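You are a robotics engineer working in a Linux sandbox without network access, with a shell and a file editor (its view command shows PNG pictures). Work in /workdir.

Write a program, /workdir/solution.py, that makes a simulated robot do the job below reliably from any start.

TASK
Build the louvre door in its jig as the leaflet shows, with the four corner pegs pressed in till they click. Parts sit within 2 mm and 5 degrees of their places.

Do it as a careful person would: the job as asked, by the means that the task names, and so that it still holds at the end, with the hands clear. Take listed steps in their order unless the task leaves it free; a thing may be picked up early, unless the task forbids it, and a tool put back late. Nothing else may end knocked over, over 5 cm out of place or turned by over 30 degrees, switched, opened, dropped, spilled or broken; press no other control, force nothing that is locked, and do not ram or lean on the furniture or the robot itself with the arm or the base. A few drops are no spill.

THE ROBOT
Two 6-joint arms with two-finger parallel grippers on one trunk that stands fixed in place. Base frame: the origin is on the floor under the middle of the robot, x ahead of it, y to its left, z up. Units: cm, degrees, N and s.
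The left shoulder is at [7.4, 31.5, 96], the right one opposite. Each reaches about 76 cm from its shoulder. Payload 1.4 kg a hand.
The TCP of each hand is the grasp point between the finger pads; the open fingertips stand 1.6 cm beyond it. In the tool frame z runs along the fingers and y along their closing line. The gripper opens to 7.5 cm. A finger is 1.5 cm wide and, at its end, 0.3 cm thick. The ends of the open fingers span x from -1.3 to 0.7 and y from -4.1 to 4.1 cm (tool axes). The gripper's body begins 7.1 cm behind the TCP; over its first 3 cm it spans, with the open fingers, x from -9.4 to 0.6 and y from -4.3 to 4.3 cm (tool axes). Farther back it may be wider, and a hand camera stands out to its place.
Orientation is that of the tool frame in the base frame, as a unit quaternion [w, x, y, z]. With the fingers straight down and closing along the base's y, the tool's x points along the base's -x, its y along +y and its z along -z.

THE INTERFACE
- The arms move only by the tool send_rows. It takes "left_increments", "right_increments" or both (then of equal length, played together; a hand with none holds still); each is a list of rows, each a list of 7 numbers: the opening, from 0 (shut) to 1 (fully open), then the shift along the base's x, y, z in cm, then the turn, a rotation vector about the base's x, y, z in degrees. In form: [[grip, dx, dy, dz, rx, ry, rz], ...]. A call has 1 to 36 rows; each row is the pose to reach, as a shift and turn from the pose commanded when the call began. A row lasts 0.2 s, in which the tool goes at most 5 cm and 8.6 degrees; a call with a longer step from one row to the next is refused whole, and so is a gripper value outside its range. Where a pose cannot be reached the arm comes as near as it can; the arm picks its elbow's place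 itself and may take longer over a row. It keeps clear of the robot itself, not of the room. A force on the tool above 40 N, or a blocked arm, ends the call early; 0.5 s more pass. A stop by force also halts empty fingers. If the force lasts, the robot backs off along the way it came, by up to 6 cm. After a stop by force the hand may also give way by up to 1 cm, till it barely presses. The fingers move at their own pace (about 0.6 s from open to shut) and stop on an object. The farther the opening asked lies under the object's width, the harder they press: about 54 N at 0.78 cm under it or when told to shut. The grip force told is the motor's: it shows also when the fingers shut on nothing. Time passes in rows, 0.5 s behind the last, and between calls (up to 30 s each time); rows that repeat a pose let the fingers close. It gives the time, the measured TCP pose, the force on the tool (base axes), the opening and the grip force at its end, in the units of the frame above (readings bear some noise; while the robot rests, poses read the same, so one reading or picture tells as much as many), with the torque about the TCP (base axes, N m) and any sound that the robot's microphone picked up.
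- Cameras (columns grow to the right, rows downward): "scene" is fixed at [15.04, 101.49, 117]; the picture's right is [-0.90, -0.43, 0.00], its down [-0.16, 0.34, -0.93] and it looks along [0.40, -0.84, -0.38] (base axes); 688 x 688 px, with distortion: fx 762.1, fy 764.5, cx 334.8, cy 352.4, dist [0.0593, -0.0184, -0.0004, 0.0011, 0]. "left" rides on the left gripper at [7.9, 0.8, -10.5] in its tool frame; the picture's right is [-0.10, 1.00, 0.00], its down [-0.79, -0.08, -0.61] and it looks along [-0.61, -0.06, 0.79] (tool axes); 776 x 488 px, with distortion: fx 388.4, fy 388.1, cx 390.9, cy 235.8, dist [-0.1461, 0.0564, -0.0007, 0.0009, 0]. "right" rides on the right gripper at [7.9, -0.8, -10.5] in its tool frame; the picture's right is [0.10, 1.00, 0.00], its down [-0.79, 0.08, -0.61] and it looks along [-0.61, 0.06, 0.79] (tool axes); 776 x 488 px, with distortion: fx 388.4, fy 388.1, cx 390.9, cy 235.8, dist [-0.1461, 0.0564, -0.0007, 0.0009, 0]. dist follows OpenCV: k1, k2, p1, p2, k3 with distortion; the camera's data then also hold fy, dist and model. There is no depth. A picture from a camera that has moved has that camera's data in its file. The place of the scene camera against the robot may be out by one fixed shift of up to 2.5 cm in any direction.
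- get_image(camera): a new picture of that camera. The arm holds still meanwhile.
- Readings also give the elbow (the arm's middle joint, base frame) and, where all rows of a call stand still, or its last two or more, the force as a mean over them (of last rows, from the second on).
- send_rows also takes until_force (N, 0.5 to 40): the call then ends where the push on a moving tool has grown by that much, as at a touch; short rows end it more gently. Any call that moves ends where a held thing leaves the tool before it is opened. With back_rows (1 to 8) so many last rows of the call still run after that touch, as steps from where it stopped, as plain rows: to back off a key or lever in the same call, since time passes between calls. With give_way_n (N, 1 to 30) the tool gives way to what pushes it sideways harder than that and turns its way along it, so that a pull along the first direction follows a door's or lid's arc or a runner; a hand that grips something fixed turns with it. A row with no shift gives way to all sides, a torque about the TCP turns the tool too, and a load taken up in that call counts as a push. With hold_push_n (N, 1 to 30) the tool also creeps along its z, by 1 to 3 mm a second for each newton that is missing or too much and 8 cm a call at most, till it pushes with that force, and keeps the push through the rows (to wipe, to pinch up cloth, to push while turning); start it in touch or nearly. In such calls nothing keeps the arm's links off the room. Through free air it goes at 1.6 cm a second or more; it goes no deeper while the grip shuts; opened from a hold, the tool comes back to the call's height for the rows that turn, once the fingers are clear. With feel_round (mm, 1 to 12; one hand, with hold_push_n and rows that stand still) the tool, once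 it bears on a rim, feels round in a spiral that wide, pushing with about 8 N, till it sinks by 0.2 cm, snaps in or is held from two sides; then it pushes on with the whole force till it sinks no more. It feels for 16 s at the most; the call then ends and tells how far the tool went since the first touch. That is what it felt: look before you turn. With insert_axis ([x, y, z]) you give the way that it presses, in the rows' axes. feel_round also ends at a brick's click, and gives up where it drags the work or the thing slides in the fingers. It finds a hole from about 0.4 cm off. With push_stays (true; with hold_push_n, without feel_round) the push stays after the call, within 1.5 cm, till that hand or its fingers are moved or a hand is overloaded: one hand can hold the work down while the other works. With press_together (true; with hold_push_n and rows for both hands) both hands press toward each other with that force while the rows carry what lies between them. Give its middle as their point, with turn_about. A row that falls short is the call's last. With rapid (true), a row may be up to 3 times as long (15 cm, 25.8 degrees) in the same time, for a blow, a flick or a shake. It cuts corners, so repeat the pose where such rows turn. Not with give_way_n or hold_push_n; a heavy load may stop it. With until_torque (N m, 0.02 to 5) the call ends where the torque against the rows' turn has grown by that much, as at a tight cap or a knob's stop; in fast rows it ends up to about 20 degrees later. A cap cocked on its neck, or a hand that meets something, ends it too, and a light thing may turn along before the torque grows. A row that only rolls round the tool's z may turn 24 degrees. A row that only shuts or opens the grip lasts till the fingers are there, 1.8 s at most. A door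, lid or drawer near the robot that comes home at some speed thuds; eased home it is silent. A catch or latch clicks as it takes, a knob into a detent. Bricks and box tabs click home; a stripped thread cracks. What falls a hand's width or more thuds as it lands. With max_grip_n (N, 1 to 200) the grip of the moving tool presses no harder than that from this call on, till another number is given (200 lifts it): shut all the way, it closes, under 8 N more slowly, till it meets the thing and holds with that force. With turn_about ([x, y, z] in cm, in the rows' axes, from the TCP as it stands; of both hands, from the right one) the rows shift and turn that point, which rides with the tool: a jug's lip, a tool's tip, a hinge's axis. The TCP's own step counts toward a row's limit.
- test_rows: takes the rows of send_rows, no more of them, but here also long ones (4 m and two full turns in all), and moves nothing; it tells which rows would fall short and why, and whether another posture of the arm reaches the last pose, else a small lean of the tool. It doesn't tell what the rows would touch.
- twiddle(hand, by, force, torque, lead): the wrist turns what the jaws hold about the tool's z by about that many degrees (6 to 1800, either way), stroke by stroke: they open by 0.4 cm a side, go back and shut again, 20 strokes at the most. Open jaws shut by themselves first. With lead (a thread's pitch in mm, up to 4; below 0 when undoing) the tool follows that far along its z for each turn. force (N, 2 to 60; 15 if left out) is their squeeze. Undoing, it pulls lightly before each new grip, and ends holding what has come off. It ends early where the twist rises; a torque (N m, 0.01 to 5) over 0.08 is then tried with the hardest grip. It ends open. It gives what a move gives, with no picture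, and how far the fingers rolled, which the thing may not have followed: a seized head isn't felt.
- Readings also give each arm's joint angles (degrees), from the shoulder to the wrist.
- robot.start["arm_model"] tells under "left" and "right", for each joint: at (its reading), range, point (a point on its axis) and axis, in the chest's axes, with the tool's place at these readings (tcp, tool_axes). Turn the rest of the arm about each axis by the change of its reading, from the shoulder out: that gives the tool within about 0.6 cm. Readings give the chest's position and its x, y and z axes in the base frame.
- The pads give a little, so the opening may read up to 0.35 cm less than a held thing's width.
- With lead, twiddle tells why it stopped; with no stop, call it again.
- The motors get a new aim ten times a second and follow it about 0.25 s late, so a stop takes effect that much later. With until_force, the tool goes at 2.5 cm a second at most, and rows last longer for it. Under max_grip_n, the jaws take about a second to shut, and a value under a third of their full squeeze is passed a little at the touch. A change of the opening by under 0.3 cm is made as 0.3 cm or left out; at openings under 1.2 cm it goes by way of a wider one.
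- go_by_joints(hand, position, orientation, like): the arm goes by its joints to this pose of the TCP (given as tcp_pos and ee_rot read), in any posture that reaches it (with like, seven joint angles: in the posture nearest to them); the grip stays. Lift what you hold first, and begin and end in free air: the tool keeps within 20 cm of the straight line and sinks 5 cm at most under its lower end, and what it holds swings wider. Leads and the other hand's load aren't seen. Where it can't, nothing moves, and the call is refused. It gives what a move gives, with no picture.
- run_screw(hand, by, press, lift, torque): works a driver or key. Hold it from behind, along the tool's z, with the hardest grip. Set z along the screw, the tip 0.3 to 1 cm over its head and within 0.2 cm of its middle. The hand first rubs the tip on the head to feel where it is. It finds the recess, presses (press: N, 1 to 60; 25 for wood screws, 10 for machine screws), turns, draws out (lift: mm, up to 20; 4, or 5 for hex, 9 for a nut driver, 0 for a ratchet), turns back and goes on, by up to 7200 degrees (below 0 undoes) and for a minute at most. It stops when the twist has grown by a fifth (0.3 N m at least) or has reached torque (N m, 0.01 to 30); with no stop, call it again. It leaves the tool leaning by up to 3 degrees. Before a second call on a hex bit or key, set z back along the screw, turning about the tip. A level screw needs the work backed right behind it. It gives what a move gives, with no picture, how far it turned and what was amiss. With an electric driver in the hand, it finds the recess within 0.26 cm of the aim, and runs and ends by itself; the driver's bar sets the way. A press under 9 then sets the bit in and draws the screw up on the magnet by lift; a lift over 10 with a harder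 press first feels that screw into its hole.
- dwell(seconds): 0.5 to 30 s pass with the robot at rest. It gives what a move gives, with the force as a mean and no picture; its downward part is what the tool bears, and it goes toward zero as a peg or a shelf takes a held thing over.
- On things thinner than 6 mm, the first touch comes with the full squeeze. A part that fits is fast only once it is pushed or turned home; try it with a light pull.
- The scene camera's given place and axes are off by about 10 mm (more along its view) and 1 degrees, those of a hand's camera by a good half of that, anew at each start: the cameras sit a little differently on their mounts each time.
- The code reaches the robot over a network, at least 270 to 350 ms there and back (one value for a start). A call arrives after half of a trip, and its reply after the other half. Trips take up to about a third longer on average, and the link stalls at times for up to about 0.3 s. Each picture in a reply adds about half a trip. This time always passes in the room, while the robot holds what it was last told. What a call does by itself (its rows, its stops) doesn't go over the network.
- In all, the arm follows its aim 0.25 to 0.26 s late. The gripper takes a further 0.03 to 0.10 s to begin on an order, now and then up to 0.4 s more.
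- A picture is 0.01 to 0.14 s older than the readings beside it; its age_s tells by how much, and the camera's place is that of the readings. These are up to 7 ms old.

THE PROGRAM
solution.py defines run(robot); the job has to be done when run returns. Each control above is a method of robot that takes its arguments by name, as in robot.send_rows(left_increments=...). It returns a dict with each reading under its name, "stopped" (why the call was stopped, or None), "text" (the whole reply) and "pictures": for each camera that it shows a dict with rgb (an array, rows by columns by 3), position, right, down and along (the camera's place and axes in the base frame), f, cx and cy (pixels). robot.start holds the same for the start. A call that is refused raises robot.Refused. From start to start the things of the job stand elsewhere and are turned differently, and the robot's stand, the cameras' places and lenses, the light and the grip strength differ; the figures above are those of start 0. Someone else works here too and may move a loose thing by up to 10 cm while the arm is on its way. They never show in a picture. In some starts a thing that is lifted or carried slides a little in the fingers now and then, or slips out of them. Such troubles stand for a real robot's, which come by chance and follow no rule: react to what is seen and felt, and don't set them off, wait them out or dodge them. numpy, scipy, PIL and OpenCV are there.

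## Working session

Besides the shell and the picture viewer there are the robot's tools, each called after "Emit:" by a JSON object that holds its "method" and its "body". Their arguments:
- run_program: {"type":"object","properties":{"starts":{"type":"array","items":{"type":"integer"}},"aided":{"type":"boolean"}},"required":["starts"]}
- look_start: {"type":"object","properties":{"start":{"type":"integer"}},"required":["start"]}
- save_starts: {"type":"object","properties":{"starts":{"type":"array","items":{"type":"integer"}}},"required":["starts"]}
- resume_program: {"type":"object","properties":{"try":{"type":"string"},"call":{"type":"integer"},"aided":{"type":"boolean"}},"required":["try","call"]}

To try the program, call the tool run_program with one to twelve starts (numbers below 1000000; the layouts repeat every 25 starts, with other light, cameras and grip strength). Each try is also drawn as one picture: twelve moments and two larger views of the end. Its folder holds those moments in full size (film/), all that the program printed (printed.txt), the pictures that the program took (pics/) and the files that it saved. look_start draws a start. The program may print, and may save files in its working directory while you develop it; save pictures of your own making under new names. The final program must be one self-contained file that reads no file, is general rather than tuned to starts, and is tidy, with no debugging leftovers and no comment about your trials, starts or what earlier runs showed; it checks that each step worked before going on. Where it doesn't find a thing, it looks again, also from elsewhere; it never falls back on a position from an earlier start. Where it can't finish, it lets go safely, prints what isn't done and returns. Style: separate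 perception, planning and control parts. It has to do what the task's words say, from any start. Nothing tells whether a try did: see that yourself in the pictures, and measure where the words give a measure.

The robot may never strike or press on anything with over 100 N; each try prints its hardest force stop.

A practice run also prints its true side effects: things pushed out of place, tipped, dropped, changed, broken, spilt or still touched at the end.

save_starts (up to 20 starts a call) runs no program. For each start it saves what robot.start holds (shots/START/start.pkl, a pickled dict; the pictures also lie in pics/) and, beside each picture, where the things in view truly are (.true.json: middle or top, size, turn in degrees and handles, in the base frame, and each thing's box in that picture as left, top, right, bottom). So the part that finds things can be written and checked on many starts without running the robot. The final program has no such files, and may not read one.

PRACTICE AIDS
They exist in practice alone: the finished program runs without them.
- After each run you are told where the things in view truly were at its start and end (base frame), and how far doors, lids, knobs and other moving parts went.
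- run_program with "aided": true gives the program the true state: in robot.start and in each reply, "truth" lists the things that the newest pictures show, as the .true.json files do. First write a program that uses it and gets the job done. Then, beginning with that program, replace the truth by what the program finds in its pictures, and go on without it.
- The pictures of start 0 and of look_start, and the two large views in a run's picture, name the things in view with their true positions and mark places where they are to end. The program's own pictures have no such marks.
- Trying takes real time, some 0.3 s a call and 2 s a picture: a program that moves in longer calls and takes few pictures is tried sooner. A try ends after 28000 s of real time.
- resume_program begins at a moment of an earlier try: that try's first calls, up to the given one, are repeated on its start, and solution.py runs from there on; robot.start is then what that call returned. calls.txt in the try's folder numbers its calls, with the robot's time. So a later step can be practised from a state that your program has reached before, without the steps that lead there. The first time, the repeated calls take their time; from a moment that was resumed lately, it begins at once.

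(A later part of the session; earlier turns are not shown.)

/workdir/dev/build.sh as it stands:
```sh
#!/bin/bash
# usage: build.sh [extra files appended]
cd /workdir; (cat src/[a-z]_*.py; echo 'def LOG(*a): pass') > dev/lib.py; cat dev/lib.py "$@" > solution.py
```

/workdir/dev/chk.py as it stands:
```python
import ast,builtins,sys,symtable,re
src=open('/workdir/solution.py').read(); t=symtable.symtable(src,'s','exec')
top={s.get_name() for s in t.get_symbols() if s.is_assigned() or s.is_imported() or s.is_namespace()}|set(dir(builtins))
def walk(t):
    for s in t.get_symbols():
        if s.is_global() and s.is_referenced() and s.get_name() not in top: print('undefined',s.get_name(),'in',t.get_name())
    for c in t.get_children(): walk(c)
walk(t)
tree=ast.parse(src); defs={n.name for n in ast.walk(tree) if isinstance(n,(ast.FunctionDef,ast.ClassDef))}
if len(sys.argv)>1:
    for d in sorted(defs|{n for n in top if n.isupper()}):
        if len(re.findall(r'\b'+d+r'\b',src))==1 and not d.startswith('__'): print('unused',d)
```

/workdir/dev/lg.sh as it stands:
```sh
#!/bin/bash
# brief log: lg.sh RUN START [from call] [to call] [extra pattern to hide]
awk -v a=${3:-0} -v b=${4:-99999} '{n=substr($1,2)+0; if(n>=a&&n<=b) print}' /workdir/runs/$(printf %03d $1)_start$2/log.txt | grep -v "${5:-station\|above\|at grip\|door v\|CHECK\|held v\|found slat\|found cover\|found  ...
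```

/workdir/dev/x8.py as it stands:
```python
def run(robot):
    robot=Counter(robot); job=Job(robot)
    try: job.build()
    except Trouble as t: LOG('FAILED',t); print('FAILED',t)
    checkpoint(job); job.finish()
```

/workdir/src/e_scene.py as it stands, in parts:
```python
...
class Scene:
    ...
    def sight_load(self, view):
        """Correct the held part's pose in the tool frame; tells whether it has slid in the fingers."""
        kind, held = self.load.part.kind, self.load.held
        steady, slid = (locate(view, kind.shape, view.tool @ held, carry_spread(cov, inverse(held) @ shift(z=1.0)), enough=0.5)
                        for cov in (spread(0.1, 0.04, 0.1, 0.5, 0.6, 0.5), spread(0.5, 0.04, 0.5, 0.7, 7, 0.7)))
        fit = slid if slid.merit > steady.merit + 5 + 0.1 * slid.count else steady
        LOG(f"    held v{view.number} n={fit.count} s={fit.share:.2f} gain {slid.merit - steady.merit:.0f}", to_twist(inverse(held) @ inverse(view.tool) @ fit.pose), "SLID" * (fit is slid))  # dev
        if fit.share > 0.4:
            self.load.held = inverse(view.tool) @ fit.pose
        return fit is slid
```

View /tmp/a.png

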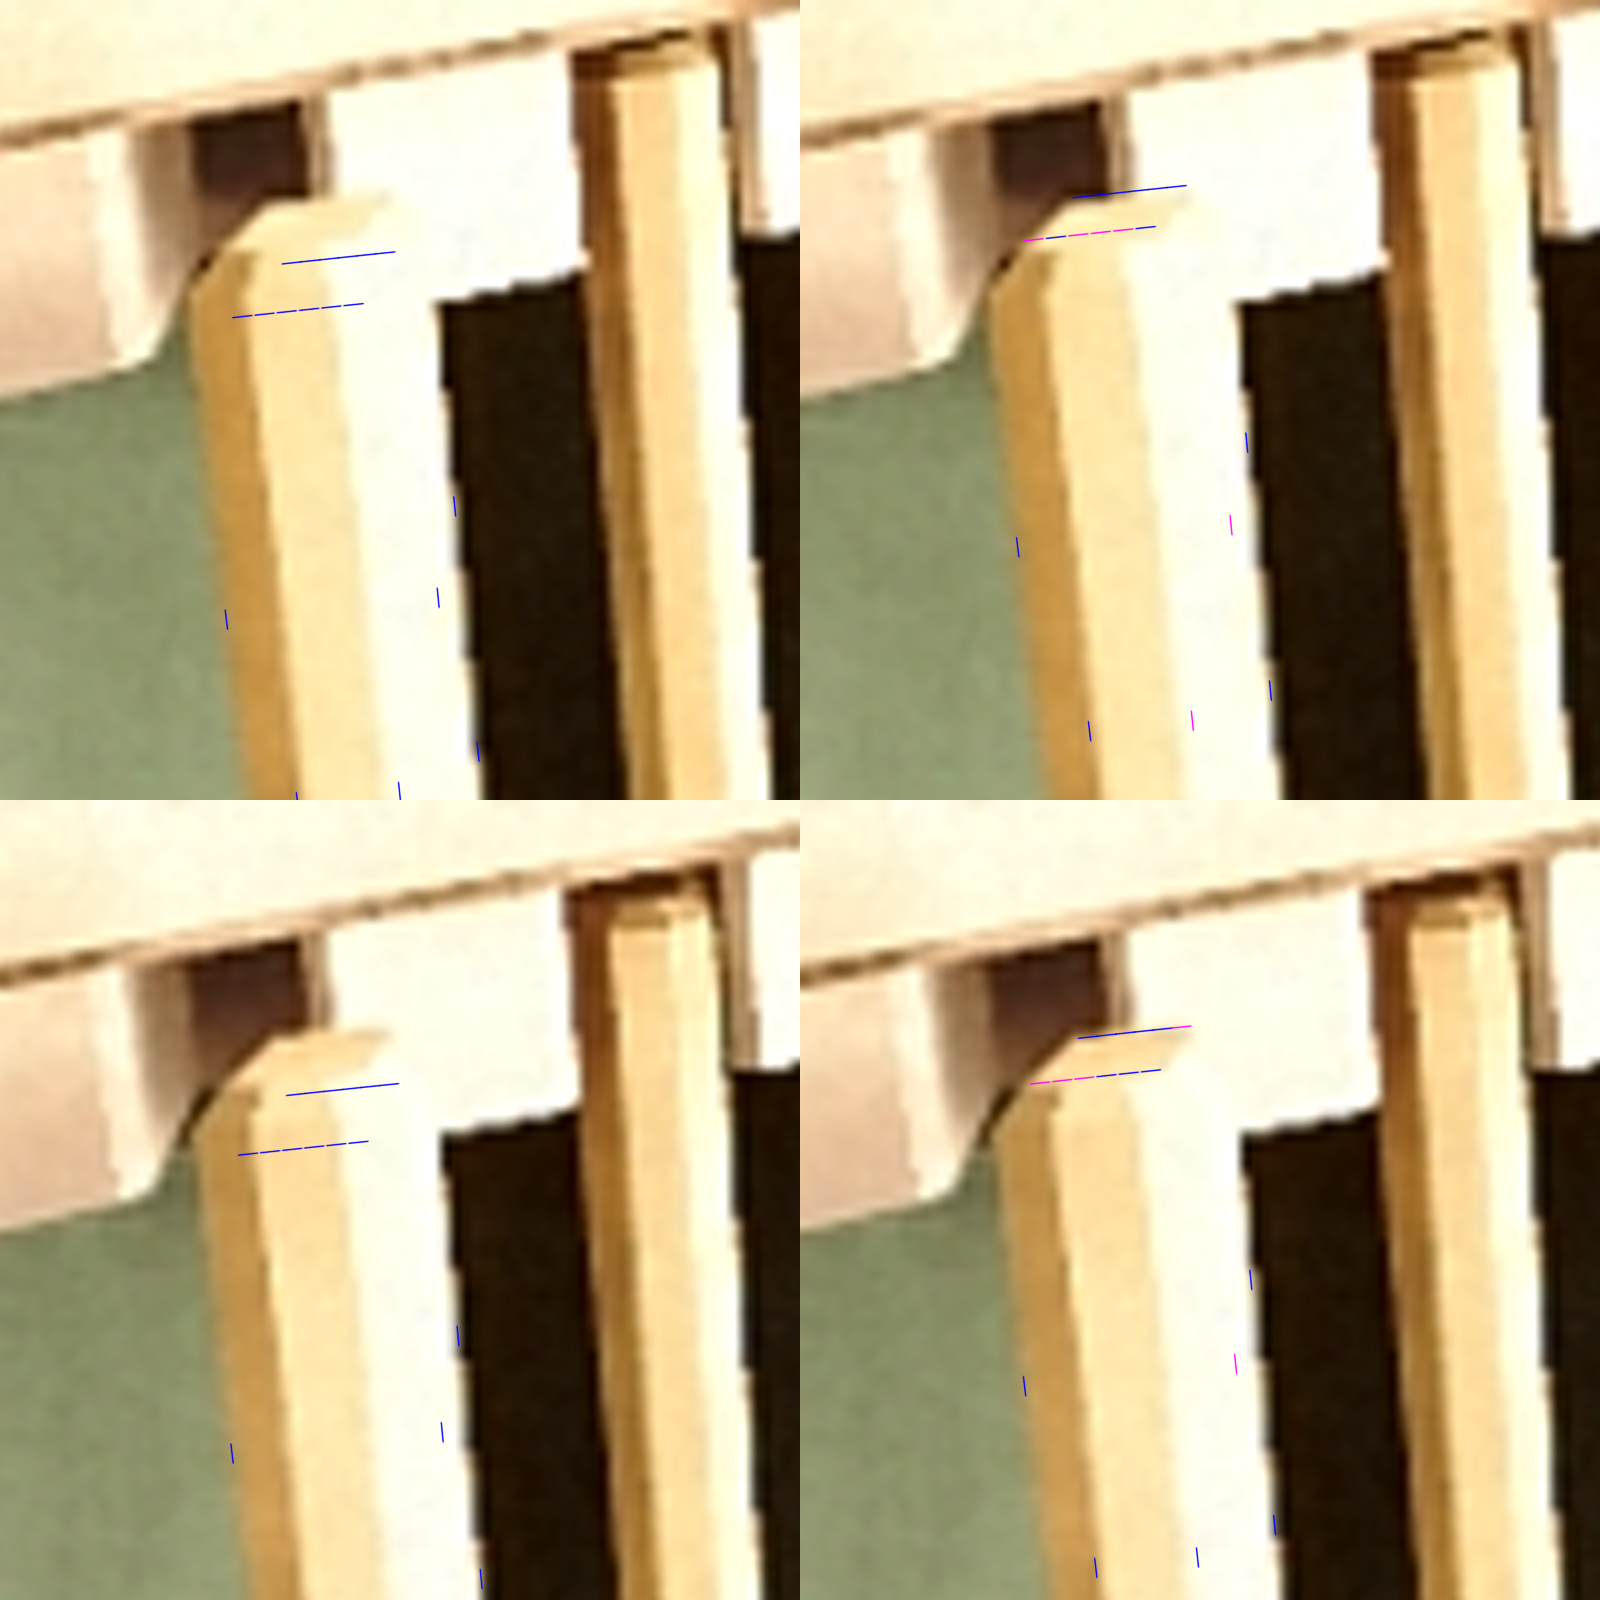

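```bash
cd /workdir && sed -i 's/for cov in (spread(0.1, 0.04, 0.1, 0.5, 0.6, 0.5), /for cov in (spread(0.16, 0.04, 0.1, 0.5, 0.6, 0.5), /' src/e_scene.py && dev/build.sh dev/hooks.py dev/x8.py && python3 dev/chk.py; df -h /workdir | tail -1; du -sh runs
```

```text
/dev/vda        252G  3.6G   78G   5% /
2.0G	runs
```

Emit:
{"method": "run_program", "body": {"starts": [76,79,83,88,89], "aided": true}}

```text
start 76: the program ran to its end; ended at 1925 s after 1045 calls; force stops 0; side effects: none; picture: runs/029_start76/film.png
truly, at the start (base frame, cm): louvre jig middle [42.5, 14.0, 75.8], turned -90.0 degrees; left slotted stile middle [41.6, -4.7, 76.3], turned -87.0 degrees; lapped rail middle [39.5, -17.2, 76.3], turned -175.0 degrees; cover strip middle [48.2, 61.1, 75.7], turned 99.0 degrees; right slotted stile middle [41.9, -11.1, 76.3], turned -87.0 degrees; lapped rail middle [42.7, -24.0, 76.3], turned 3.0 degrees; cover strip middle [41.0, 53.3, 76.0], turned -92.0 degrees; louvre slat middle [26.7, 41.9, 76.4], turned -92.0 degrees; louvre slat middle [29.8, 41.8, 76.4], turned -92.0 degrees; louvre slat middle [32.9, 41.7, 76.4], turned -92.0 degrees; louvre slat middle [36.0, 41.6, 76.4], turned -92.0 degrees; louvre slat middle [39.1, 41.5, 76.4], turned -92.0 degrees; louvre slat middle [42.1, 41.4, 76.4], turned -92.0 degrees; louvre slat middle [45.2, 41.2, 76.4], turned -92.0 degrees; louvre slat middle [48.3, 41.1, 76.4], turned -92.0 degrees; louvre slat middle [51.4, 41.0, 76.4], turned -92.0 degrees
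truly, at the end (base frame, cm): louvre jig middle [42.5, 14.0, 75.8], turned -90.0 degrees; left slotted stile middle [42.5, 23.7, 78.0], turned -90.0 degrees; lapped rail middle [55.2, 14.0, 78.0], turned -90.0 degrees; cover strip middle [48.4, 61.8, 75.7], turned -91.0 degrees; right slotted stile middle [42.5, 4.3, 78.0], turned -90.0 degrees; lapped rail middle [29.8, 14.0, 78.0], turned 90.0 degrees; cover strip middle [42.6, 23.7, 79.4], turned -90.0 degrees; louvre slat middle [51.5, 13.9, 78.2], turned 90.0 degrees; louvre slat middle [49.5, 13.9, 78.2], turned 90.0 degrees; louvre slat middle [47.5, 13.9, 78.2], turned 90.0 degrees; louvre slat middle [45.5, 13.9, 78.2], turned 90.0 degrees; louvre slat middle [43.5, 13.9, 78.2], turned 90.0 degrees; louvre slat middle [41.5, 13.9, 78.2], turned 90.0 degrees; louvre slat middle [39.5, 13.9, 78.2], turned 90.0 degrees; louvre slat middle [37.5, 13.9, 78.2], turned 90.0 degrees; louvre slat middle [35.5, 14.0, 78.2], turned 90.0 degrees
FAILED there is no cover strip in reach

start 79: the program ran to its end; ended at 1211 s after 628 calls; force stops 0; side effects: none; picture: runs/029_start79/film.png
truly, at the start (base frame, cm): louvre jig middle [47.5, 4.0, 75.8], turned -90.0 degrees; left slotted stile middle [47.5, -15.5, 76.3], turned -90.0 degrees; lapped rail middle [49.6, -27.3, 76.3], turned -180.0 degrees; cover strip middle [46.8, 50.6, 76.0], turned -93.0 degrees; right slotted stile middle [47.5, -21.9, 76.3], turned -90.0 degrees; lapped rail middle [47.5, -34.9, 76.3], turned 0.0 degrees; cover strip middle [46.5, 44.8, 76.0], turned -93.0 degrees; louvre slat middle [31.9, 33.6, 76.4], turned -93.0 degrees; louvre slat middle [35.0, 33.4, 76.4], turned -93.0 degrees; louvre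 slat middle [38.1, 33.3, 76.4], turned -93.0 degrees; louvre slat middle [41.2, 33.1, 76.4], turned -93.0 degrees; louvre slat middle [44.3, 33.0, 76.4], turned -93.0 degrees; louvre slat middle [47.4, 32.8, 76.4], turned -93.0 degrees; louvre slat middle [50.5, 32.6, 76.4], turned -93.0 degrees; louvre slat middle [53.6, 32.5, 76.4], turned -93.0 degrees; louvre slat middle [56.7, 32.3, 76.4], turned -93.0 degrees
truly, at the end (base frame, cm): louvre jig middle [40.6, 3.2, 75.8], turned -91.0 degrees; left slotted stile middle [40.7, 12.9, 78.0], turned -91.0 degrees; lapped rail middle [27.9, 3.4, 78.0], turned -91.0 degrees; cover strip middle [46.8, 50.6, 76.0], turned -93.0 degrees; right slotted stile middle [40.5, -6.5, 78.0], turned -91.0 degrees; lapped rail middle [53.3, 3.0, 78.0], turned 89.0 degrees; cover strip middle [46.5, 44.8, 76.0], turned -93.0 degrees; louvre slat middle [31.9, 33.6, 76.4], turned -93.0 degrees; louvre slat middle [35.0, 33.4, 76.4], turned -93.0 degrees; louvre slat middle [38.1, 33.3, 76.4], turned -93.0 degrees; louvre slat middle [41.2, 33.1, 76.4], turned -93.0 degrees; louvre slat middle [44.3, 33.0, 76.4], turned -93.0 degrees; louvre slat middle [47.4, 32.8, 76.4], turned -93.0 degrees; louvre slat middle [50.5, 32.6, 76.4], turned -93.0 degrees; louvre slat middle [53.6, 32.5, 76.4], turned -93.0 degrees; louvre slat middle [56.7, 32.3, 76.4], turned -93.0 degrees
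FAILED the near right peg is not in

start 83: the program ran to its end; ended at 1665 s after 850 calls; force stops 0; side effects: lv slat0 is still touched; picture: runs/029_start83/film.png
truly, at the start (base frame, cm): louvre jig middle [32.5, 14.0, 75.8], turned -90.0 degrees; left slotted stile middle [32.2, -4.8, 76.3], turned -90.0 degrees; lapped rail middle [32.3, -17.8, 76.3], turned 0.0 degrees; cover strip middle [21.7, 61.1, 74.9], turned -81.0 degrees; right slotted stile middle [32.2, -11.2, 76.3], turned -90.0 degrees; lapped rail middle [32.3, -24.2, 76.3], turned 0.0 degrees; cover strip middle [31.1, 53.0, 76.0], turned -82.0 degrees; louvre slat middle [18.8, 39.3, 76.4], turned -82.0 degrees; louvre slat middle [21.9, 39.8, 76.4], turned -82.0 degrees; louvre slat middle [25.0, 40.2, 76.4], turned -82.0 degrees; louvre slat middle [28.1, 40.6, 76.4], turned -82.0 degrees; louvre slat middle [31.1, 41.0, 76.4], turned -82.0 degrees; louvre slat middle [34.2, 41.4, 76.4], turned -82.0 degrees; louvre slat middle [37.3, 41.8, 76.4], turned -82.0 degrees; louvre slat middle [40.3, 42.2, 76.4], turned -82.0 degrees; louvre slat middle [43.4, 42.6, 76.4], turned -82.0 degrees
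truly, at the end (base frame, cm): louvre jig middle [35.7, 14.0, 75.8], turned -91.0 degrees; left slotted stile middle [35.8, 23.8, 78.0], turned -91.0 degrees; lapped rail middle [23.0, 14.2, 78.0], turned 89.0 degrees; cover strip middle [21.6, 61.3, 74.9], turned -82.0 degrees; right slotted stile middle [35.6, 4.3, 78.0], turned -91.0 degrees; lapped rail middle [48.4, 13.9, 78.0], turned -91.0 degrees; cover strip middle [31.0, 52.9, 76.0], turned -82.0 degrees; louvre slat middle [29.2, 49.2, 94.0], turned -160.0 degrees; louvre slat middle [28.7, 14.1, 78.2], turned -91.0 degrees; louvre slat middle [44.7, 13.8, 78.2], turned 89.0 degrees; louvre slat middle [42.7, 13.9, 78.2], turned 89.0 degrees; louvre slat middle [40.7, 13.9, 78.2], turned 89.0 degrees; louvre slat middle [38.7, 13.9, 78.2], turned 89.0 degrees; louvre slat middle [36.7, 14.0, 78.2], turned 89.0 degrees; louvre slat middle [34.7, 14.0, 78.2], turned 89.0 degrees; louvre slat middle [32.7, 14.0, 78.2], turned 89.0 degrees
FAILED the arm was stopped on its way

start 88: the program ran to its end; ended at 1721 s after 971 calls; force stops 0; side effects: none; picture: runs/029_start88/film.png
truly, at the start (base frame, cm): louvre jig middle [52.5, 4.0, 75.8], turned -90.0 degrees; left slotted stile middle [52.5, -15.5, 76.3], turned -90.0 degrees; lapped rail middle [52.5, -28.5, 76.3], turned 0.0 degrees; cover strip middle [53.3, 49.9, 76.0], turned -89.0 degrees; right slotted stile middle [52.5, -21.9, 76.3], turned -90.0 degrees; lapped rail middle [52.5, -34.9, 76.3], turned 0.0 degrees; cover strip middle [53.4, 44.1, 76.0], turned -89.0 degrees; louvre slat middle [39.6, 32.0, 76.4], turned -89.0 degrees; louvre slat middle [42.7, 32.0, 76.4], turned -89.0 degrees; louvre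 slat middle [45.8, 32.1, 76.4], turned -89.0 degrees; louvre slat middle [48.9, 32.1, 76.4], turned -89.0 degrees; louvre slat middle [52.0, 32.2, 76.4], turned -89.0 degrees; louvre slat middle [55.1, 32.2, 76.4], turned -89.0 degrees; louvre slat middle [58.2, 32.3, 76.4], turned -89.0 degrees; louvre slat middle [61.3, 32.3, 76.4], turned -89.0 degrees; louvre slat middle [64.4, 32.4, 76.4], turned -89.0 degrees
truly, at the end (base frame, cm): louvre jig middle [42.5, 3.5, 75.7], turned -91.0 degrees; left slotted stile middle [42.7, 13.2, 77.9], turned -91.0 degrees; lapped rail middle [55.2, 3.2, 78.0], turned 89.0 degrees; cover strip middle [53.5, 49.9, 76.0], turned -88.0 degrees; right slotted stile middle [42.3, -6.3, 77.9], turned -91.0 degrees; lapped rail middle [29.8, 3.7, 77.8], turned 89.0 degrees; cover strip middle [53.7, 44.3, 76.0], turned -89.0 degrees; louvre slat middle [51.5, 3.2, 78.1], turned 89.0 degrees; louvre slat middle [49.5, 3.2, 78.1], turned 89.0 degrees; louvre slat middle [47.5, 3.3, 78.1], turned 89.0 degrees; louvre slat middle [45.5, 3.3, 78.1], turned 89.0 degrees; louvre slat middle [51.5, 33.9, 76.1], turned -88.0 degrees; louvre slat middle [56.2, 32.3, 77.1], turned -88.0 degrees; louvre slat middle [58.7, 32.3, 76.4], turned -88.0 degrees; louvre slat middle [61.8, 32.4, 76.4], turned -88.0 degrees; louvre slat middle [64.9, 32.5, 76.4], turned -88.0 degrees
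FAILED the slat 5 does not go in

start 89: the program ran to its end; ended at 1009 s after 507 calls; force stops 0; side effects: none; picture: runs/029_start89/film.png
truly, at the start (base frame, cm): louvre jig middle [42.5, -1.0, 75.8], turned -90.0 degrees; left slotted stile middle [43.4, -21.2, 76.3], turned -95.0 degrees; lapped rail middle [39.5, -35.2, 76.3], turned -6.0 degrees; cover strip middle [40.7, 45.2, 76.0], turned -92.0 degrees; right slotted stile middle [42.9, -27.6, 76.3], turned -95.0 degrees; lapped rail middle [41.8, -40.6, 76.3], turned -5.0 degrees; cover strip middle [40.6, 39.4, 76.0], turned -92.0 degrees; louvre slat middle [26.3, 27.9, 76.4], turned -92.0 degrees; louvre slat middle [29.4, 27.8, 76.4], turned -92.0 degrees; louvre slat middle [32.5, 27.7, 76.4], turned -92.0 degrees; louvre slat middle [35.6, 27.6, 76.4], turned -92.0 degrees; louvre slat middle [38.7, 27.5, 76.4], turned -92.0 degrees; louvre slat middle [41.8, 27.4, 76.4], turned -92.0 degrees; louvre slat middle [44.9, 27.3, 76.4], turned -92.0 degrees; louvre slat middle [48.0, 27.3, 76.4], turned -92.0 degrees; louvre slat middle [51.1, 27.2, 76.4], turned -92.0 degrees
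truly, at the end (base frame, cm): louvre jig middle [40.6, -0.6, 75.8], turned -89.0 degrees; left slotted stile middle [40.5, 9.2, 78.0], turned -89.0 degrees; lapped rail middle [53.3, -0.4, 78.0], turned 91.0 degrees; cover strip middle [40.7, 45.2, 76.0], turned -92.0 degrees; right slotted stile middle [40.7, -10.3, 78.0], turned -89.0 degrees; lapped rail middle [27.9, -0.7, 78.0], turned 90.0 degrees; cover strip middle [40.6, 39.4, 76.0], turned -92.0 degrees; louvre slat middle [26.3, 27.9, 76.4], turned -92.0 degrees; louvre slat middle [29.4, 27.8, 76.4], turned -92.0 degrees; louvre slat middle [32.5, 27.7, 76.4], turned -92.0 degrees; louvre slat middle [35.6, 27.6, 76.4], turned -92.0 degrees; louvre slat middle [38.7, 27.5, 76.4], turned -92.0 degrees; louvre slat middle [41.8, 27.4, 76.4], turned -92.0 degrees; louvre slat middle [44.9, 27.3, 76.4], turned -92.0 degrees; louvre slat middle [48.0, 27.3, 76.4], turned -92.0 degrees; louvre slat middle [51.1, 27.2, 76.4], turned -92.0 degrees
FAILED the far right peg is not in
```

```bash
cd /workdir; H='station\|above\|at grip\|door v\|CHECK\|held v\|found slat\|found rail\|stile \[\|   press\|part v\|laid v\|   haul'; for s in 76 79; do echo "=== $s"; dev/lg.sh 29 $s 0 99999 "$H" | grep -v "RESULT slat\|== slat" | cut -c1-150 | head -90; done
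```

```text
=== 76
[6] find jig [(197, 0.78, [43.4, 15.2]), (75, 0.42, [42.1, -12.5]), (62, 0.42, [44.7, -21.3])]
[44] found tray [ 42.08 -29.42 75.37] yaw 4 tilt 0 share 0.98
[53] found cover strip [46.93 61.87 76.11] yaw 6 tilt 43 share 0.80
[53] found cover strip [39.9 53.87 76.32] yaw 178 tilt 1 share 0.77
[53] == left stile left cost 0.5 to seat [40.47 -4.75 76.22] roll 0 held [-2.5 -0. 1.3] [-1. -0. 0.]
[80] RESULT left stile v28 (78, 0.79, ([-0.04, -0. , 0.21, -0.63, -0.5 , -0.23]), (0.36))
[82] RESULT left stile v29 (130, 0.91, ([-0.01, 0.1 , 0.13, -4.81, -0.01, -0.29]), (0.29))
[82] TROUBLE the left stile does not sit right
[82] == left stile left cost 0.3 to seat [41.52 23.9 78.13] roll 0 held [-2.47 -0. 1.15] [-1. 0. -0.09]
[108] RESULT left stile v33 (97, 0.93, ([-0.02, -0.01, 0.02, -0.51, 0.05, 0.1 ]), (0.05))
[108] == right stile right cost 1.0 to seat [ 40.91 -11.21 76.27] roll 0 held [-2.5 0. 1.84] [-0.98 0. 0.17]
[134] RESULT right stile v37 (70, 0.79, ([-0.02, -0.01, 0.05, -0. , -0.15, 0.04]), (0.09))
[134] == far rail right cost 2.9 to rest [ 38.45 -17.32 76.25] roll 0 held [-4.47 0. 2.19] [-0.98 -0. 0.17]
[153] == far rail left cost 0.7 to seat [40.01 10.77 78.25] roll 0 held [-4.4 0. 0.65] [-0.98 0. -0.17]
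[181] RESULT far rail v45 (65, 0.97, ([-0.01, 0. , -0.04, -0.01, -0.01, 0.02]), (-0.04))
[181] == near rail right cost 0.9 to seat [ 41.72 -24.14 76.23] roll 0 held [-4.47 0. 2.19] [-0.98 -0. 0.17]
[184] LOST a rail was lost [ 41.72 -24.14 76.23]
[190] == near rail right cost 0.9 to seat [ 39.18 -22.66 76.32] roll 0 held [-4.47 0. 2.19] [-0.98 0. 0.17]
[217] RESULT near rail v53 (81, 1.0, ([-0.02, 0. , -0.02, -0.05, -0.04, 0.04]), (-0.01))
[241] peg? [ 45.01 -37.31 74.76] 0.78 4 111 -> [ 45.07 -37.34 74.55] 0.9 2 [64, 65]
[245] peg? [ 57.6 -22.57 75.41] 0.74 4 91 -> [ 58.08 -22.44 75.74] 0.73 2 [66, 67]
[249] peg? [ 53.44 -36.43 74.73] 0.68 4 74 -> [ 53.65 -36.55 74.86] 0.74 2 [68, 69]
[253] peg? [ 36.12 -35. 75.09] 0.73 3 60 -> [ 36.28 -35.41 75.04] 0.79 2 [70, 71]
[257] peg? [ 24.55 -19.86 74.83] 0.44 2 0 -> [ 24.55 -19.86 74.83] 0.27 0 [72, 73]
[257] found peg [ 45.07 -37.34 74.55] yaw 134 tilt 0 share 0.90
[257] found peg [ 36.28 -35.41 75.04] yaw 17 tilt 3 share 0.79
[257] found peg [ 53.65 -36.55 74.86] yaw 2 tilt 6 share 0.74
[257] found peg [ 58.08 -22.44 75.74] yaw 4 tilt 3 share 0.73
[257] == far left peg right cost 8.2 to rest [ 36.28 -35.41 75.04] roll 0 held [0.38 0.01 1.55] [0. 1. 0.]
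[277] found peg [35.62 10.93 77.36] yaw 152 tilt 30 share 0.95
[277] == far left peg left cost 3.5 to seat [35.62 10.93 77.36] roll 0 held [-0.34 0. 1.89] [ 0.71 -0. -0.71]
[316] RESULT far left peg v84 (24, 0.77, ([ 0.64, -0.04, -0. , 0.1 , -0.27, 0.77]), (-0.27))
[330] NOTE 330 heard snap
[333] RESULT far left peg v86 (26, 0.74, ([ 1.62, 0.02, -0.06, 0.11, -0.93, 0.19]), (-0.24))
[333] == far right peg right cost 9.9 to rest [ 53.65 -36.55 74.86] roll 0 held [0.01 0. 1.2 ] [-1. 0. 0.]
[352] found peg [35.48 10.73 77.34] yaw 150 tilt 0 share 0.95
[352] == far right peg left cost 4.5 to seat [35.48 10.73 77.34] roll 0 held [-0.34 -0. 1.89] [ 0.71 -0. -0.71]
[402] found peg [35.33 10.94 77.41] yaw 150 tilt 0 share 0.77
[402] TROUBLE the far right peg does not go in
[402] == far right peg left cost 4.2 to seat [35.33 10.94 77.41] roll 0 held [-0.38 -0. 1.85] [ 0.75 -0. -0.66]
[427] RESULT far right peg v104 (27, 0.87, ([ 0.35, 0.03, 0.02, -0.07, 0.47, -0.31]), (-0.31))
[439] RESULT far right peg v106 (28, 0.8, ([ 1.21, 0.04, 0.01, -0.07, 0.5 , -0.99]), (-0.3))
[453] RESULT far right peg v108 (24, 0.71, ([ 1.28, 0.03, 0. , -0.07, 0.67, -0.88]), (-0.31))
[470] RESULT far right peg v110 (27, 0.79, ([ 1.3 , 0.03, -0. , -0.07, 0.71, -1.22]), (-0.3))
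[484] RESULT far right peg v112 (26, 0.76, ([ 1.31, 0.04, -0.01, -0.07, 0.89, -1.23]), (-0.3))
[497] RESULT far right peg v114 (26, 0.76, ([ 1.3 , 0.02, -0.01, -0.06, 1.45, -1.11]), (-0.29))
[512] RESULT far right peg v116 (25, 0.74, ([ 1.33, 0.02, -0.01, -0.06, 1.76, -1.36]), (-0.28))
[530] RESULT far right peg v118 (26, 0.76, ([ 1.35, 0.02, -0.02, -0.07, 1.67, -1.49]), (-0.28))
[545] RESULT far right peg v120 (25, 0.78, ([ 1.54, 0.01, -0.03, -0.07, 1.44, -1.48]), (-0.27))
[545] == near left peg right cost 9.9 to rest [ 58.08 -22.44 75.74] roll 0 held [-0.07 -0. 1.34] [-0.97 0. 0.26]
[564] found peg [35.18 10.84 77.45] yaw 1 tilt 0 share 0.87
[564] == near left peg left cost 2.7 to seat [35.18 10.84 77.45] roll 0 held [-0.34 0. 1.89] [-0.71 -0. 0.71]
[587] RESULT near left peg v128 (24, 0.77, ([ 0.46, -0.06, -0.04, -0.07, -0.25, 0.22]), (-0.31))
[600] NOTE 600 heard snap
[603] RESULT near left peg v130 (26, 0.74, ([ 1.64, -0.04, -0.05, -0.07, -0.49, -0.15]), (-0.3))
[603] == near right peg right cost 11.1 to rest [ 45.07 -37.34 74.55] roll 0 held [0.4 0. 1.44] [0. 1. 0.]
[626] found peg [35.44 10.91 77.34] yaw 150 tilt 30 share 0.92
[626] == near right peg left cost 3.6 to seat [35.44 10.91 77.34] roll 0 held [-0.34 0. 1.89] [ 0.71 -0. -0.71]
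[648] RESULT near right peg v138 (30, 0.97, ([ 0.45, -0.04, -0.01, -0.1 , -0.07, 0.19]), (-0.33))
[660] NOTE 660 heard snap
[663] RESULT near right peg v140 (25, 0.71, ([ 1.67, -0.01, -0. , -0.1 , 0.01, -0.44]), (-0.32))
[830] TROUBLE the slat 7 does not go in
[879] TROUBLE the slat 8 does not go in
[951] == left cover strip left cost 2.4 to seat [39.9 53.87 76.32] roll 0 held [-4.47 0. 2.16] [ 0.98 -0. -0.17]
[974] RESULT left cover strip v196 (48, 0.79, ([ 0.04, 0.04, 0.01, 0.12, -0.31, 0.32]), (0.07))
[974] == right cover strip left cost 6.9 to seat [46.93 61.87 76.11] roll 0 held [-2.86 0.86 5.28] [-0.77 0. 0.64]
[976] LOST a cover strip was lost [46.93 61.87 76.11]
[982] found cover strip [47.25 61.78 75.31] yaw 6 tilt 6 share 0.62
[982] == right cover strip left cost 2.6 to seat [47.25 61.78 75.31] roll 0 held [-4.47 -0. 2.16] [-0.98 -0. 0.17]
[984] LOST a cover strip was lost [47.25 61.78 75.33]
[990] found cover strip [47.16 62.14 76.09] yaw 6 tilt 12 share 0.63
[990] == right cover strip left cost 2.9 to seat [47.16 62.14 76.09] roll 0 held [-4.31 0.07 2.92] [-0.97 0. 0.26]
[996] width 0.90
[997] NOTE 997 left hand out of reach, approached as far as the arm can row 1 (row 1: the arm can't take that pose from this posture; short by 0.0 cm 
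[998] LOST a cover strip was lost [47.17 62.08 75.99]
[1004] found cover strip [47.21 62.68 76.07] yaw -1 tilt 93 share 0.73
[1012] TROUBLE there is no cover strip in reach
[1020] TROUBLE there is no cover strip in reach
[1028] TROUBLE there is no cover strip in reach
[1036] TROUBLE there is no cover strip in reach
[1044] TROUBLE there is no cover strip in reach
[1044] FAILED there is no cover strip in reach
=== 79
[6] find jig [(196, 0.79, [48.1, 4.5]), (86, 0.35, [43.4, 10.7]), (161, 0.41, [45.5, 35.9])]
[44] found tray [ 47. -41.36 75.4 ] yaw -1 tilt 0 share 0.97
[53] found cover strip [48.07 50.18 76.68] yaw 176 tilt 2 share 0.87
[53] found cover strip [47.72 44.34 76.55] yaw 175 tilt 1 share 0.76
[53] jig [47.93 3.27] -1.4 miss 7.0
[74] find jig [(197, 0.82, [41.9, 2.2]), (93, 0.28, [40.0, 34.3]), (47, 0.39, [45.0, -25.1]), (192, 0.8, [41.9, 2.2])]
[74] jig [41.86 2.22] -4.3 miss 2.5
[94] find jig [(176, 0.78, [41.0, 2.8]), (94, 0.42, [46.5, -25.7]), (74, 0.44, [42.0, 23.8]), (177, 0.78, [41.0, 2.7])]
[94] jig [41.05 2.75] -2.0 miss 0.8
[94] == left stile right cost 1.9 to rest [ 47.59 -16.57 76.31] roll 0 held [-2.47 0. 1.15] [-1. 0. -0.09]
[112] == left stile left cost 0.4 to seat [39.39 -0.83 78.3 ] roll 0 held [-2.47 0. 1.15] [-1. 0. -0.09]
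[137] RESULT left stile v36 (76, 1.0, ([-0.02, -0.01, 0.04, -0.25, 0.02, -0.08]), (0.05))
[137] == right stile right cost 0.4 to seat [ 47.42 -23. 76.33] roll 0 held [-2.47 0. 1.15] [-1. 0. -0.09]
[163] RESULT right stile v40 (99, 0.96, ([ 0.02, 0. , -0.01, 0.16, 0. , -0.04]), (-0.0))
[163] == far rail right cost 3.6 to seat [ 47.08 -36.03 76.35] roll 0 held [-3.9 -0. 3.85] [ 0.87 -0. -0.5 ]
[190] RESULT far rail v44 (80, 1.0, ([ 0.04, -0. , -0.06, -0.1 , -0.12, -0.07]), (-0.03))
[190] == near rail right cost 0.3 to seat [ 49.39 -28.52 76.3 ] roll 0 held [-4.46 0. 0.97] [ 1. -0. 0.09]
[215] RESULT near rail v48 (75, 0.99, ([-0. , 0.02, 0. , 0.01, 0.11, -0.04]), (0.02))
[239] peg? [ 35.97 -40.8 75.4 ] 0.76 4 85 -> [ 35.83 -40.79 75.68] 0.88 2 [59, 60]
[243] peg? [ 53.83 -46.42 74.92] 0.67 4 84 -> [ 54. -46.59 74.8 ] 0.72 2 [61, 62]
[247] peg? [ 73.77 -25.28 75.04] 0.63 4 53 -> [ 74.03 -25.05 74.92] 0.9 2 [63, 64]
[251] peg? [ 35.93 -46.83 74.96] 0.63 2 36 -> [ 35.73 -47.13 75.13] 0.67 2 [65, 66]
[255] peg? [ 75.73 -42.43 75.63] 0.46 3 5 -> [ 75.73 -42.43 75.63] 0.3 0 [67, 68]
[255] found peg [ 74.03 -25.05 74.92] yaw 85 tilt 2 share 0.90
[255] found peg [ 35.83 -40.79 75.68] yaw 147 tilt 0 share 0.88
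[255] found peg [ 54. -46.59 74.8 ] yaw 103 tilt 5 share 0.72
[255] found peg [ 35.73 -47.13 75.13] yaw 143 tilt 5 share 0.67
[255] == far left peg right cost 8.6 to rest [ 35.73 -47.13 75.13] roll 0 held [ 0.03 -0. 1.2 ] [ 1. -0. 0.09]
[272] found peg [34.87 -0.61 77.39] yaw -32 tilt 0 share 0.97
[272] == far left peg left cost 3.4 to seat [34.87 -0.61 77.39] roll 0 held [-0.34 0. 1.89] [-0.71 -0. 0.71]
[296] RESULT far left peg v76 (25, 0.81, ([0.59, 0.01, 0.04, 0.06, 0.56, 0.06]), (-0.31))
[306] NOTE 306 heard snap
[309] RESULT far left peg v78 (26, 0.74, ([ 1.63, 0.01, 0.01, 0.06, 0.02, -0.11]), (-0.32))
[309] == far right peg right cost 10.0 to rest [ 54. -46.59 74.8 ] roll 0 held [-0.03 0. 1.24] [ 1. -0. -0.09]
[330] found peg [34.47 -0.52 77.37] yaw -122 tilt 0 share 0.91
[330] == far right peg right cost 3.5 to seat [34.47 -0.52 77.37] roll 0 held [-0.34 0. 1.9 ] [ 0.71 -0. -0.71]
[354] RESULT far right peg v86 (30, 0.91, ([-0.36, 0.06, -0.06, 0.1 , -0.66, -0.99]), (0.36))
[356] RESULT far right peg v87 (36, 0.84, ([ 0.68, -0.01, 0.01, 0.1 , 0.47, -0.19]), (-0.3))
[368] NOTE 368 heard snap
[371] RESULT far right peg v89 (27, 0.77, ([ 1.68, -0.05, 0. , 0.1 , 0.17, 0.15]), (-0.28))
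[371] == near left peg right cost 10.7 to rest [ 35.83 -40.79 75.68] roll 0 held [-0.08 0. 1.31] [ 0.97 -0. -0.26]
[387] found peg [34.83 -0.92 77.35] yaw 148 tilt 0 share 0.88
[387] == near left peg left cost 3.6 to seat [34.83 -0.92 77.35] roll 0 held [-0.34 0. 1.89] [ 0.71 -0. -0.71]
[409] RESULT near left peg v97 (21, 0.68, ([ 0.5 , -0. , 0.01, 0.03, 0.51, 0.26]), (-0.32))
[422] NOTE 422 heard snap
[425] RESULT near left peg v99 (24, 0.69, ([ 1.72, 0.02, -0.01, 0.03, 0.44, -0.03]), (-0.32))
[425] == near right peg right cost 29.6 to rest [ 74.03 -25.05 74.92] roll -24 held [-0.42 0.18 2.36] [-0.8 0.39 0.45]
[428] LOST a peg was lost [ 74.03 -25.05 74.92]
[434] found peg [ 73.81 -24.82 75.12] yaw 85 tilt 1 share 0.75
[434] == near right peg right cost 28.5 to rest [ 73.81 -24.82 75.12] roll -24 held [-0.42 0.18 2.36] [-0.8 0.39 0.45]
[436] LOST a peg was lost [ 73.81 -24.82 75.12]
[442] found peg [ 73.73 -24.88 75.11] yaw 84 tilt 2 share 0.80
[442] == near right peg right cost 28.0 to rest [ 73.73 -24.88 75.11] roll -24 held [-0.42 0.18 2.36] [-0.8 0.39 0.45]
[444] LOST a peg was lost [ 73.73 -24.88 75.11]
[450] found peg [ 73.73 -24.88 75.12] yaw 84 tilt 2 share 0.82
[450] == near right peg right cost 28.1 to rest [ 73.73 -24.88 75.12] roll -24 held [-0.43 0.18 2.36] [-0.8 0.39 0.45]
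[452] LOST a peg was lost [ 73.95 -24.92 74.88]
[458] found peg [ 73.81 -24.85 75.08] yaw 84 tilt 2 share 0.80
[458] == near right peg right cost 28.3 to rest [ 73.81 -24.85 75.08] roll -24 held [-0.43 0.18 2.36] [-0.8 0.39 0.45]
[460] LOST a peg was lost [ 73.81 -24.85 75.08]
[466] found peg [ 73.76 -24.85 75.1 ] yaw 84 tilt 2 share 0.77
[466] == near right peg right cost 28.1 to rest [ 73.76 -24.85 75.1 ] roll -24 held [-0.42 0.18 2.36] [-0.8 0.39 0.45]
[468] LOST a peg was lost [ 73.94 -24.89 74.9 ]
[474] found peg [ 73.84 -24.83 75.06] yaw 85 tilt 1 share 0.78
[474] == near right peg right cost 28.7 to rest [ 73.84 -24.83 75.06] roll -24 held [-0.42 0.18 2.36] [-0.8 0.39 0.45]
[476] LOST a peg was lost [ 73.84 -24.83 75.06]
[482] found peg [ 73.73 -24.86 75.11] yaw 84 tilt 2 share 0.80
[482] == near right peg right cost 28.1 to rest [ 73.73 -24.86 75.11] roll -24 held [-0.43 0.18 2.36] [-0.8 0.39 0.45]
[484] LOST a peg was lost [ 73.73 -24.86 75.11]
[490] found peg [ 73.81 -24.82 75.09] yaw 85 tilt 1 share 0.73
[490] == near right peg right cost 28.4 to rest [ 73.81 -24.82 75.09] roll -24 held [-0.42 0.18 2.36] [-0.8 0.39 0.45]
[492] LOST a peg was lost [ 73.81 -24.82 75.09]
[498] found peg [ 73.77 -24.83 75.08] yaw 84 tilt 2 share 0.80
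[498] == near right peg right cost 28.1 to rest [ 73.77 -24.83 75.08] roll -24 held [-0.42 0.18 2.36] [-0.8 0.39 0.45]
[507] width 0.00
[509] LOST a peg was lost [ 73.94 -25.14 74.71]
[515] found peg [ 75.43 -24.76 74.83] yaw 92 tilt 1 share 0.90
[539] peg? [ 75.45 -25. 74.89] 0.82 4 85 -> [ 75.52 -25.06 74.86] 0.76 2 [150, 151]
[543] peg? [ 74.56 -25.37 75.39] 0.65 4 53 -> [ 75.2 -25.05 75.12] 0.83 2 [152, 153]
[547] peg? [ 72.59 -20.15 75.37] 0.46 3 3 -> [ 72.49 -20.06 75.38] 0.63 1 [154, 155]
[547] found peg [ 75.2 -25.05 75.12] yaw 87 tilt 3 share 0.83
[547] TROUBLE there is no peg in reach
[571] peg? [ 75.08 -25.21 75.08] 0.77 4 74 -> [ 75.04 -24.94 74.99] 0.77 2 [166, 167]
[575] peg? [ 74.11 -25.94 75.66] 0.6 3 40 -> [ 74.49 -25.09 75.43] 0.69 2 [168, 169]
[575] found peg [ 75.04 -24.94 74.99] yaw 87 tilt 2 share 0.77
[575] TROUBLE there is no peg in reach
[599] peg? [ 75.4 -25.04 74.93] 0.77 3 76 -> [ 75.39 -25.01 74.91] 0.83 2 [180, 181]
[603] peg? [ 74.35 -25.26 75.43] 0.47 2 6 -> [ 75.01 -24.93 75.16] 0.82 2 [182, 183]
[603] found peg [ 75.39 -25.01 74.91] yaw 90 tilt 1 share 0.83
[603] TROUBLE there is no peg in reach
```

```bash
cd /workdir && H='station\|above\|at grip\|door v\|CHECK\|held v\|found slat\|found rail\|stile \[\|   press\|part v\|laid v\|   haul\|found peg\|snap'; grep -h "peg?" runs/026_start54/log.txt | cut -c1-120; for s in 89; do echo "=== $s"; dev/lg.sh 29 $s 0 99999 "$H" | grep -v "RESULT slat\|== slat" | cut -c1-140 | head -60; done; echo; dev/lg.sh 29 76 427 453 'CHECK'; dev/lg.sh 29 76 530 545 CHECK
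```

```text
[82]    peg? [ 35.51 -40.89  74.65] 0.62 4 43 -> [ 35.49 -40.76  74.48] 0.91 2 [37, 38]
[86]    peg? [ 53.2  -46.21  74.5 ] 0.56 4 38 -> [ 53.38 -46.18  74.97] 0.45 1 [39, 40]
[90]    peg? [ 52.29 -45.7   74.92] 0.52 3 26 -> [ 52.82 -46.06  75.25] 0.21 1 [41, 42]
[94]    peg? [ 64.76 -23.69  74.98] 0.45 3 3 -> [ 64.73 -23.39  74.9 ] 0.41 1 [43, 44]
=== 89
[6] find jig [(166, 0.83, [42.3, -0.3]), (132, 0.42, [39.3, 33.0]), (72, 0.43, [51.6, -21.9])]
[44] found tray [ 40.96 -46.18 75.37] yaw -4 tilt 0 share 0.98
[53] found cover strip [39.97 45.56 76.56] yaw 179 tilt 3 share 0.86
[53] found cover strip [39.84 39.7 76.48] yaw 178 tilt 1 share 0.82
[53] jig [41.85 -1.06] 0.5 miss 1.7
[74] find jig [(213, 0.88, [41.4, -0.9]), (212, 0.88, [41.4, -0.9]), (50, 0.41, [41.6, 25.7]), (212, 0.88, [41.4, -0.9])]
[74] jig [41.41 -0.85] 1.6 miss 1.6
[95] find jig [(178, 0.85, [36.2, 2.1]), (98, 0.36, [33.8, 29.6]), (46, 0.46, [40.3, -32.1]), (178, 0.85, [36.2, 2.1])]
[95] jig [36.19 2.1 ] 4.9 miss 6.7
[119] find jig [(186, 0.8, [39.4, -0.7]), (105, 0.37, [33.1, 29.9]), (66, 0.43, [40.3, -21.7]), (191, 0.82, [39.3, -0.7])]
[119] jig [39.26 -0.7 ] 2.4 miss 1.6
[136] find jig [(210, 0.87, [40.1, -0.5]), (99, 0.42, [41.8, -30.6]), (206, 0.85, [40.0, -0.5]), (209, 0.86, [40.1, -0.5])]
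[136] jig [40.07 -0.5 ] 1.3 miss 0.8
[136] == left stile right cost 1.4 to seat [ 42.86 -21.52 76.25] roll 0 held [-2.45 0. 2.11] [-0.97 0. 0.26]
[164] RESULT left stile v36 (67, 0.77, ([-0.02, 0. , 0.03, -0.07, -0.05, 0.01]), (0.04))
[164] == right stile right cost 0.3 to seat [ 42.42 -27.97 76.27] roll 0 held [-2.47 0. 1.15] [-1. 0. -0.09]
[188] RESULT right stile v40 (90, 0.97, ([ 0.01, 0. , 0.01, 0.17, 0.04, -0.01]), (0.02))
[188] == far rail right cost 2.6 to seat [ 39.08 -35.56 76.24] roll 0 held [-4.26 -0. 3.05] [ 0.94 -0. -0.34]
[213] RESULT far rail v44 (78, 0.99, ([ 0.06, -0.02, -0.06, -0.12, -0.14, -0.24]), (-0.03))
[213] == near rail right cost 0.3 to seat [ 41.4 -40.96 76.26] roll 0 held [-4.46 0. 0.97] [ 1. -0. 0.09]
[240] RESULT near rail v48 (71, 1.0, ([-0.02, 0. , -0.01, -0.01, 0.11, -0.17]), (0.01))
[264] peg? [ 54.73 -36.27 75.5 ] 0.93 4 135 -> [ 54.68 -36.19 75.95] 0.98 2 [59, 60]
[268] peg? [ 55.68 -32.93 75.42] 0.9 4 128 -> [ 55.63 -32.87 75.77] 0.92 2 [61, 62]
[272] peg? [ 27.18 -44.57 75.37] 0.81 3 77 -> [ 27.04 -44.62 76. ] 0.95 2 [63, 64]
[276] peg? [ 36.53 -48.58 74.9 ] 0.62 4 36 -> [ 36.41 -48.63 75.1 ] 0.72 2 [65, 66]
[280] peg? [ 71.88 -45.91 75.25] 0.44 1 -2 -> [ 71.88 -45.96 75.2 ] 0.29 1 [67, 68]
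[284] peg? [ 20.9 -55.99 74.99] 0.42 1 -2 -> [ 20.9 -55.99 74.99] -0.1 0 [69, 70]
[284] == far left peg right cost 8.4 to rest [ 54.68 -36.19 75.95] roll 0 held [0.06 0. 1.42] [ 0. -1. 0.]
[308] == far left peg left cost 4.2 to seat [34.16 3.14 77.35] roll 0 held [-0.38 -0. 1.85] [-0.75 -0. 0.66]
[347] RESULT far left peg v81 (22, 0.71, ([ 0.67, 0.03, 0.03, 0.18, -0.14, -0.24]), (-0.33))
[366] RESULT far left peg v83 (23, 0.66, ([ 1.43, 0.06, 0.03, 0.18, -0.6 , -0.37]), (-0.29))
[366] == far right peg right cost 8.6 to rest [ 27.04 -44.62 76. ] roll 0 held [ 0.03 -0. 1.2 ] [-1. -0. -0.09]
[387] == far right peg right cost 3.7 to seat [34.16 -3.99 77.35] roll 0 held [-0.34 0. 1.89] [-0.71 0. 0.71]
[389] LOST a peg was lost [34.16 -3.99 77.35]
[395] == far right peg right cost 9.0 to rest [ 55.63 -32.87 75.77] roll 0 held [-0.03 -0. 1.22] [ 1. -0. -0.09]
[416] == far right peg right cost 3.5 to seat [34.28 -3.88 77.38] roll 0 held [-0.34 0. 1.9 ] [ 0.71 -0. -0.71]
[418] LOST a peg was lost [34.28 -3.88 77.38]
[424] == far right peg right cost 2.9 to seat [34.31 -3.82 77.44] roll 0 held [-0.32 -0. 1.92] [-0.71 0. 0.71]
[426] LOST a peg was lost [34.31 -3.82 77.44]
[432] == far right peg right cost 2.9 to seat [34.29 -3.83 77.45] roll 0 held [-0.32 0. 1.91] [-0.71 0. 0.71]
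[434] LOST a peg was lost [34.29 -3.83 77.45]
[440] == far right peg right cost 2.7 to seat [34.27 -3.82 77.47] roll 0 held [-0.32 -0. 1.91] [-0.71 -0. 0.71]
[442] LOST a peg was lost [34.27 -3.82 77.47]
[448] == far right peg right cost 2.9 to seat [34.29 -3.85 77.45] roll 0 held [-0.32 0. 1.91] [-0.71 -0. 0.71]
[450] LOST a peg was lost [34.29 -3.85 77.45]
[456] == far right peg left cost 11.9 to rest [27.03 23.8 74.49] roll 0 held [ 0.06 -0. 1.28] [-0. -1. -0.]
[459] LOST a peg was lost [27.03 23.8 74.49]
[465] == far right peg right cost 3.2 to seat [34.24 -3.53 77.41] roll 0 held [-0.34 0. 1.89] [-0.71 -0. 0.71]
[468] LOST a peg was lost [34.24 -3.53 77.41]
[474] == far right peg right cost 2.7 to seat [34.29 -3.85 77.47] roll 0 held [-0.32 0. 1.91] [-0.71 0. 0.71]
[476] LOST a peg was lost [34.29 -3.85 77.47]
[482] == far right peg right cost 2.9 to seat [34.3 -3.84 77.44] roll 0 held [-0.32 -0. 1.91] [-0.71 -0. 0.71]
[484] LOST a peg was lost [34.3 -3.84 77.44]
[490] == far right peg right cost 3.1 to seat [34.29 -3.85 77.42] roll 0 held [-0.32 -0. 1.91] [-0.71 -0. 0.71]
[492] LOST a peg was lost [34.29 -3.85 77.42]
[498] == far right peg right cost 3.2 to seat [34.32 -3.82 77.42] roll 0 held [-0.32 -0. 1.91] [-0.71 0. 0.71]
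[500] LOST a peg was lost [34.32 -3.82 77.42]
[506] FAILED the far right peg is not in

[427] door v104 n=255 s=0.89 [-0.05 0.02 0.08 0. -0.21 0.02]
[427] RESULT far right peg v104 (27, 0.87, ([ 0.35, 0.03, 0.02, -0.07, 0.47, -0.31]), (-0.31))
[429] door v105 n=87 s=0.82 [-0.03 -0.33 -0.01 0.08 -0.1 0.18]
[431] press 3.3 [-0.64 0.17 -0.49] [-2.7, 1.0, 1.4]
[432] press 0.0 [-0.44 0.07 -0.41] [1.1, -1.9, 3.3]
[433] press 3.3 [-0.56 -0. -0.55] [-6.2, 2.3, 3.5]
[434] press 5.8 [-0.73 0.13 -0.99] [-3.9, 2.1, 7.0]
[435] press 6.5 [-0.69 0.22 -1.04] [-3.3, 2.2, 8.9]
[436] press 9.5 [-0.83 0.06 -1.07] [3.6, -1.2, 9.8]
[439] door v106 n=86 s=0.86 [-0.04 -0.12 -0.07 0.13 -0.17 -0.01]
[439] RESULT far right peg v106 (28, 0.8, ([ 1.21, 0.04, 0.01, -0.07, 0.5 , -0.99]), (-0.3))
[441] door v107 n=93 s=0.89 [ 0.01 0.14 -0.03 -0.02 -0.11 -0.18]
[444] press 3.3 [-0.18 0.1 0.21] [6.4, -3.0, 3.6]
[445] press 3.8 [-0.2 0.16 0.11] [2.7, -1.6, 4.6]
[446] press 6.5 [-0.27 0.16 -0.04] [-4.3, 2.0, 5.6]
[447] press 8.9 [-0.37 0.14 -0.08] [1.4, -0.3, 9.6]
[448] press 12.0 [-0.53 0.2 -0.24] [-1.0, 0.8, 10.3]
[449] press 14.3 [-0.66 0.25 -0.3 ] [3.3, -1.8, 14.2]
[450] press 17.3 [-0.92 0.32 -0.52] [1.9, -1.8, 14.5]
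[453] door v108 n=87 s=0.85 [-0.03 -0.02 -0.05 0.09 -0.21 -0.04]
[453] RESULT far right peg v108 (24, 0.71, ([ 1.28, 0.03, 0. , -0.07, 0.67, -0.88]), (-0.31))
[530] door v118 n=86 s=0.87 [ 0.04 0.04 -0.01 0.05 -0.13 0.02]
[530] RESULT far right peg v118 (26, 0.76, ([ 1.35, 0.02, -0.02, -0.07, 1.67, -1.49]), (-0.28))
[532] door v119 n=92 s=0.84 [ 0.03 -0. 0.02 -0. -0.06 -0.05]
[536] press 3.3 [-0.37 0.17 0.05] [-1.0, -0.6, 2.9]
[537] press 2.9 [-0.28 0.25 0.09] [4.3, -2.2, 5.0]
[538] press 6.2 [-0.43 0.3 -0.13] [-4.8, 3.3, 6.0]
[539] press 8.2 [-0.53 0.14 -0.17] [-0.6, 0.5, 7.9]
[540] press 11.3 [-0.65 0.36 -0.32] [-4.6, 2.1, 10.4]
[541] press 13.7 [-0.73 0.28 -0.35] [3.7, -1.9, 13.1]
[542] press 16.8 [-1.02 0.45 -0.74] [-0.3, -0.5, 12.7]
[545] door v120 n=89 s=0.86 [-0.02 0.07 -0.01 0.02 -0.17 -0.07]
[545] RESULT far right peg v120 (25, 0.78, ([ 1.54, 0.01, -0.03, -0.07, 1.44, -1.48]), (-0.27))
[545] == near left peg right cost 9.9 to rest [ 58.08 -22.44 75.74] roll 0 held [-0.07 -0. 1.34] [-0.97 0. 0.26]
```

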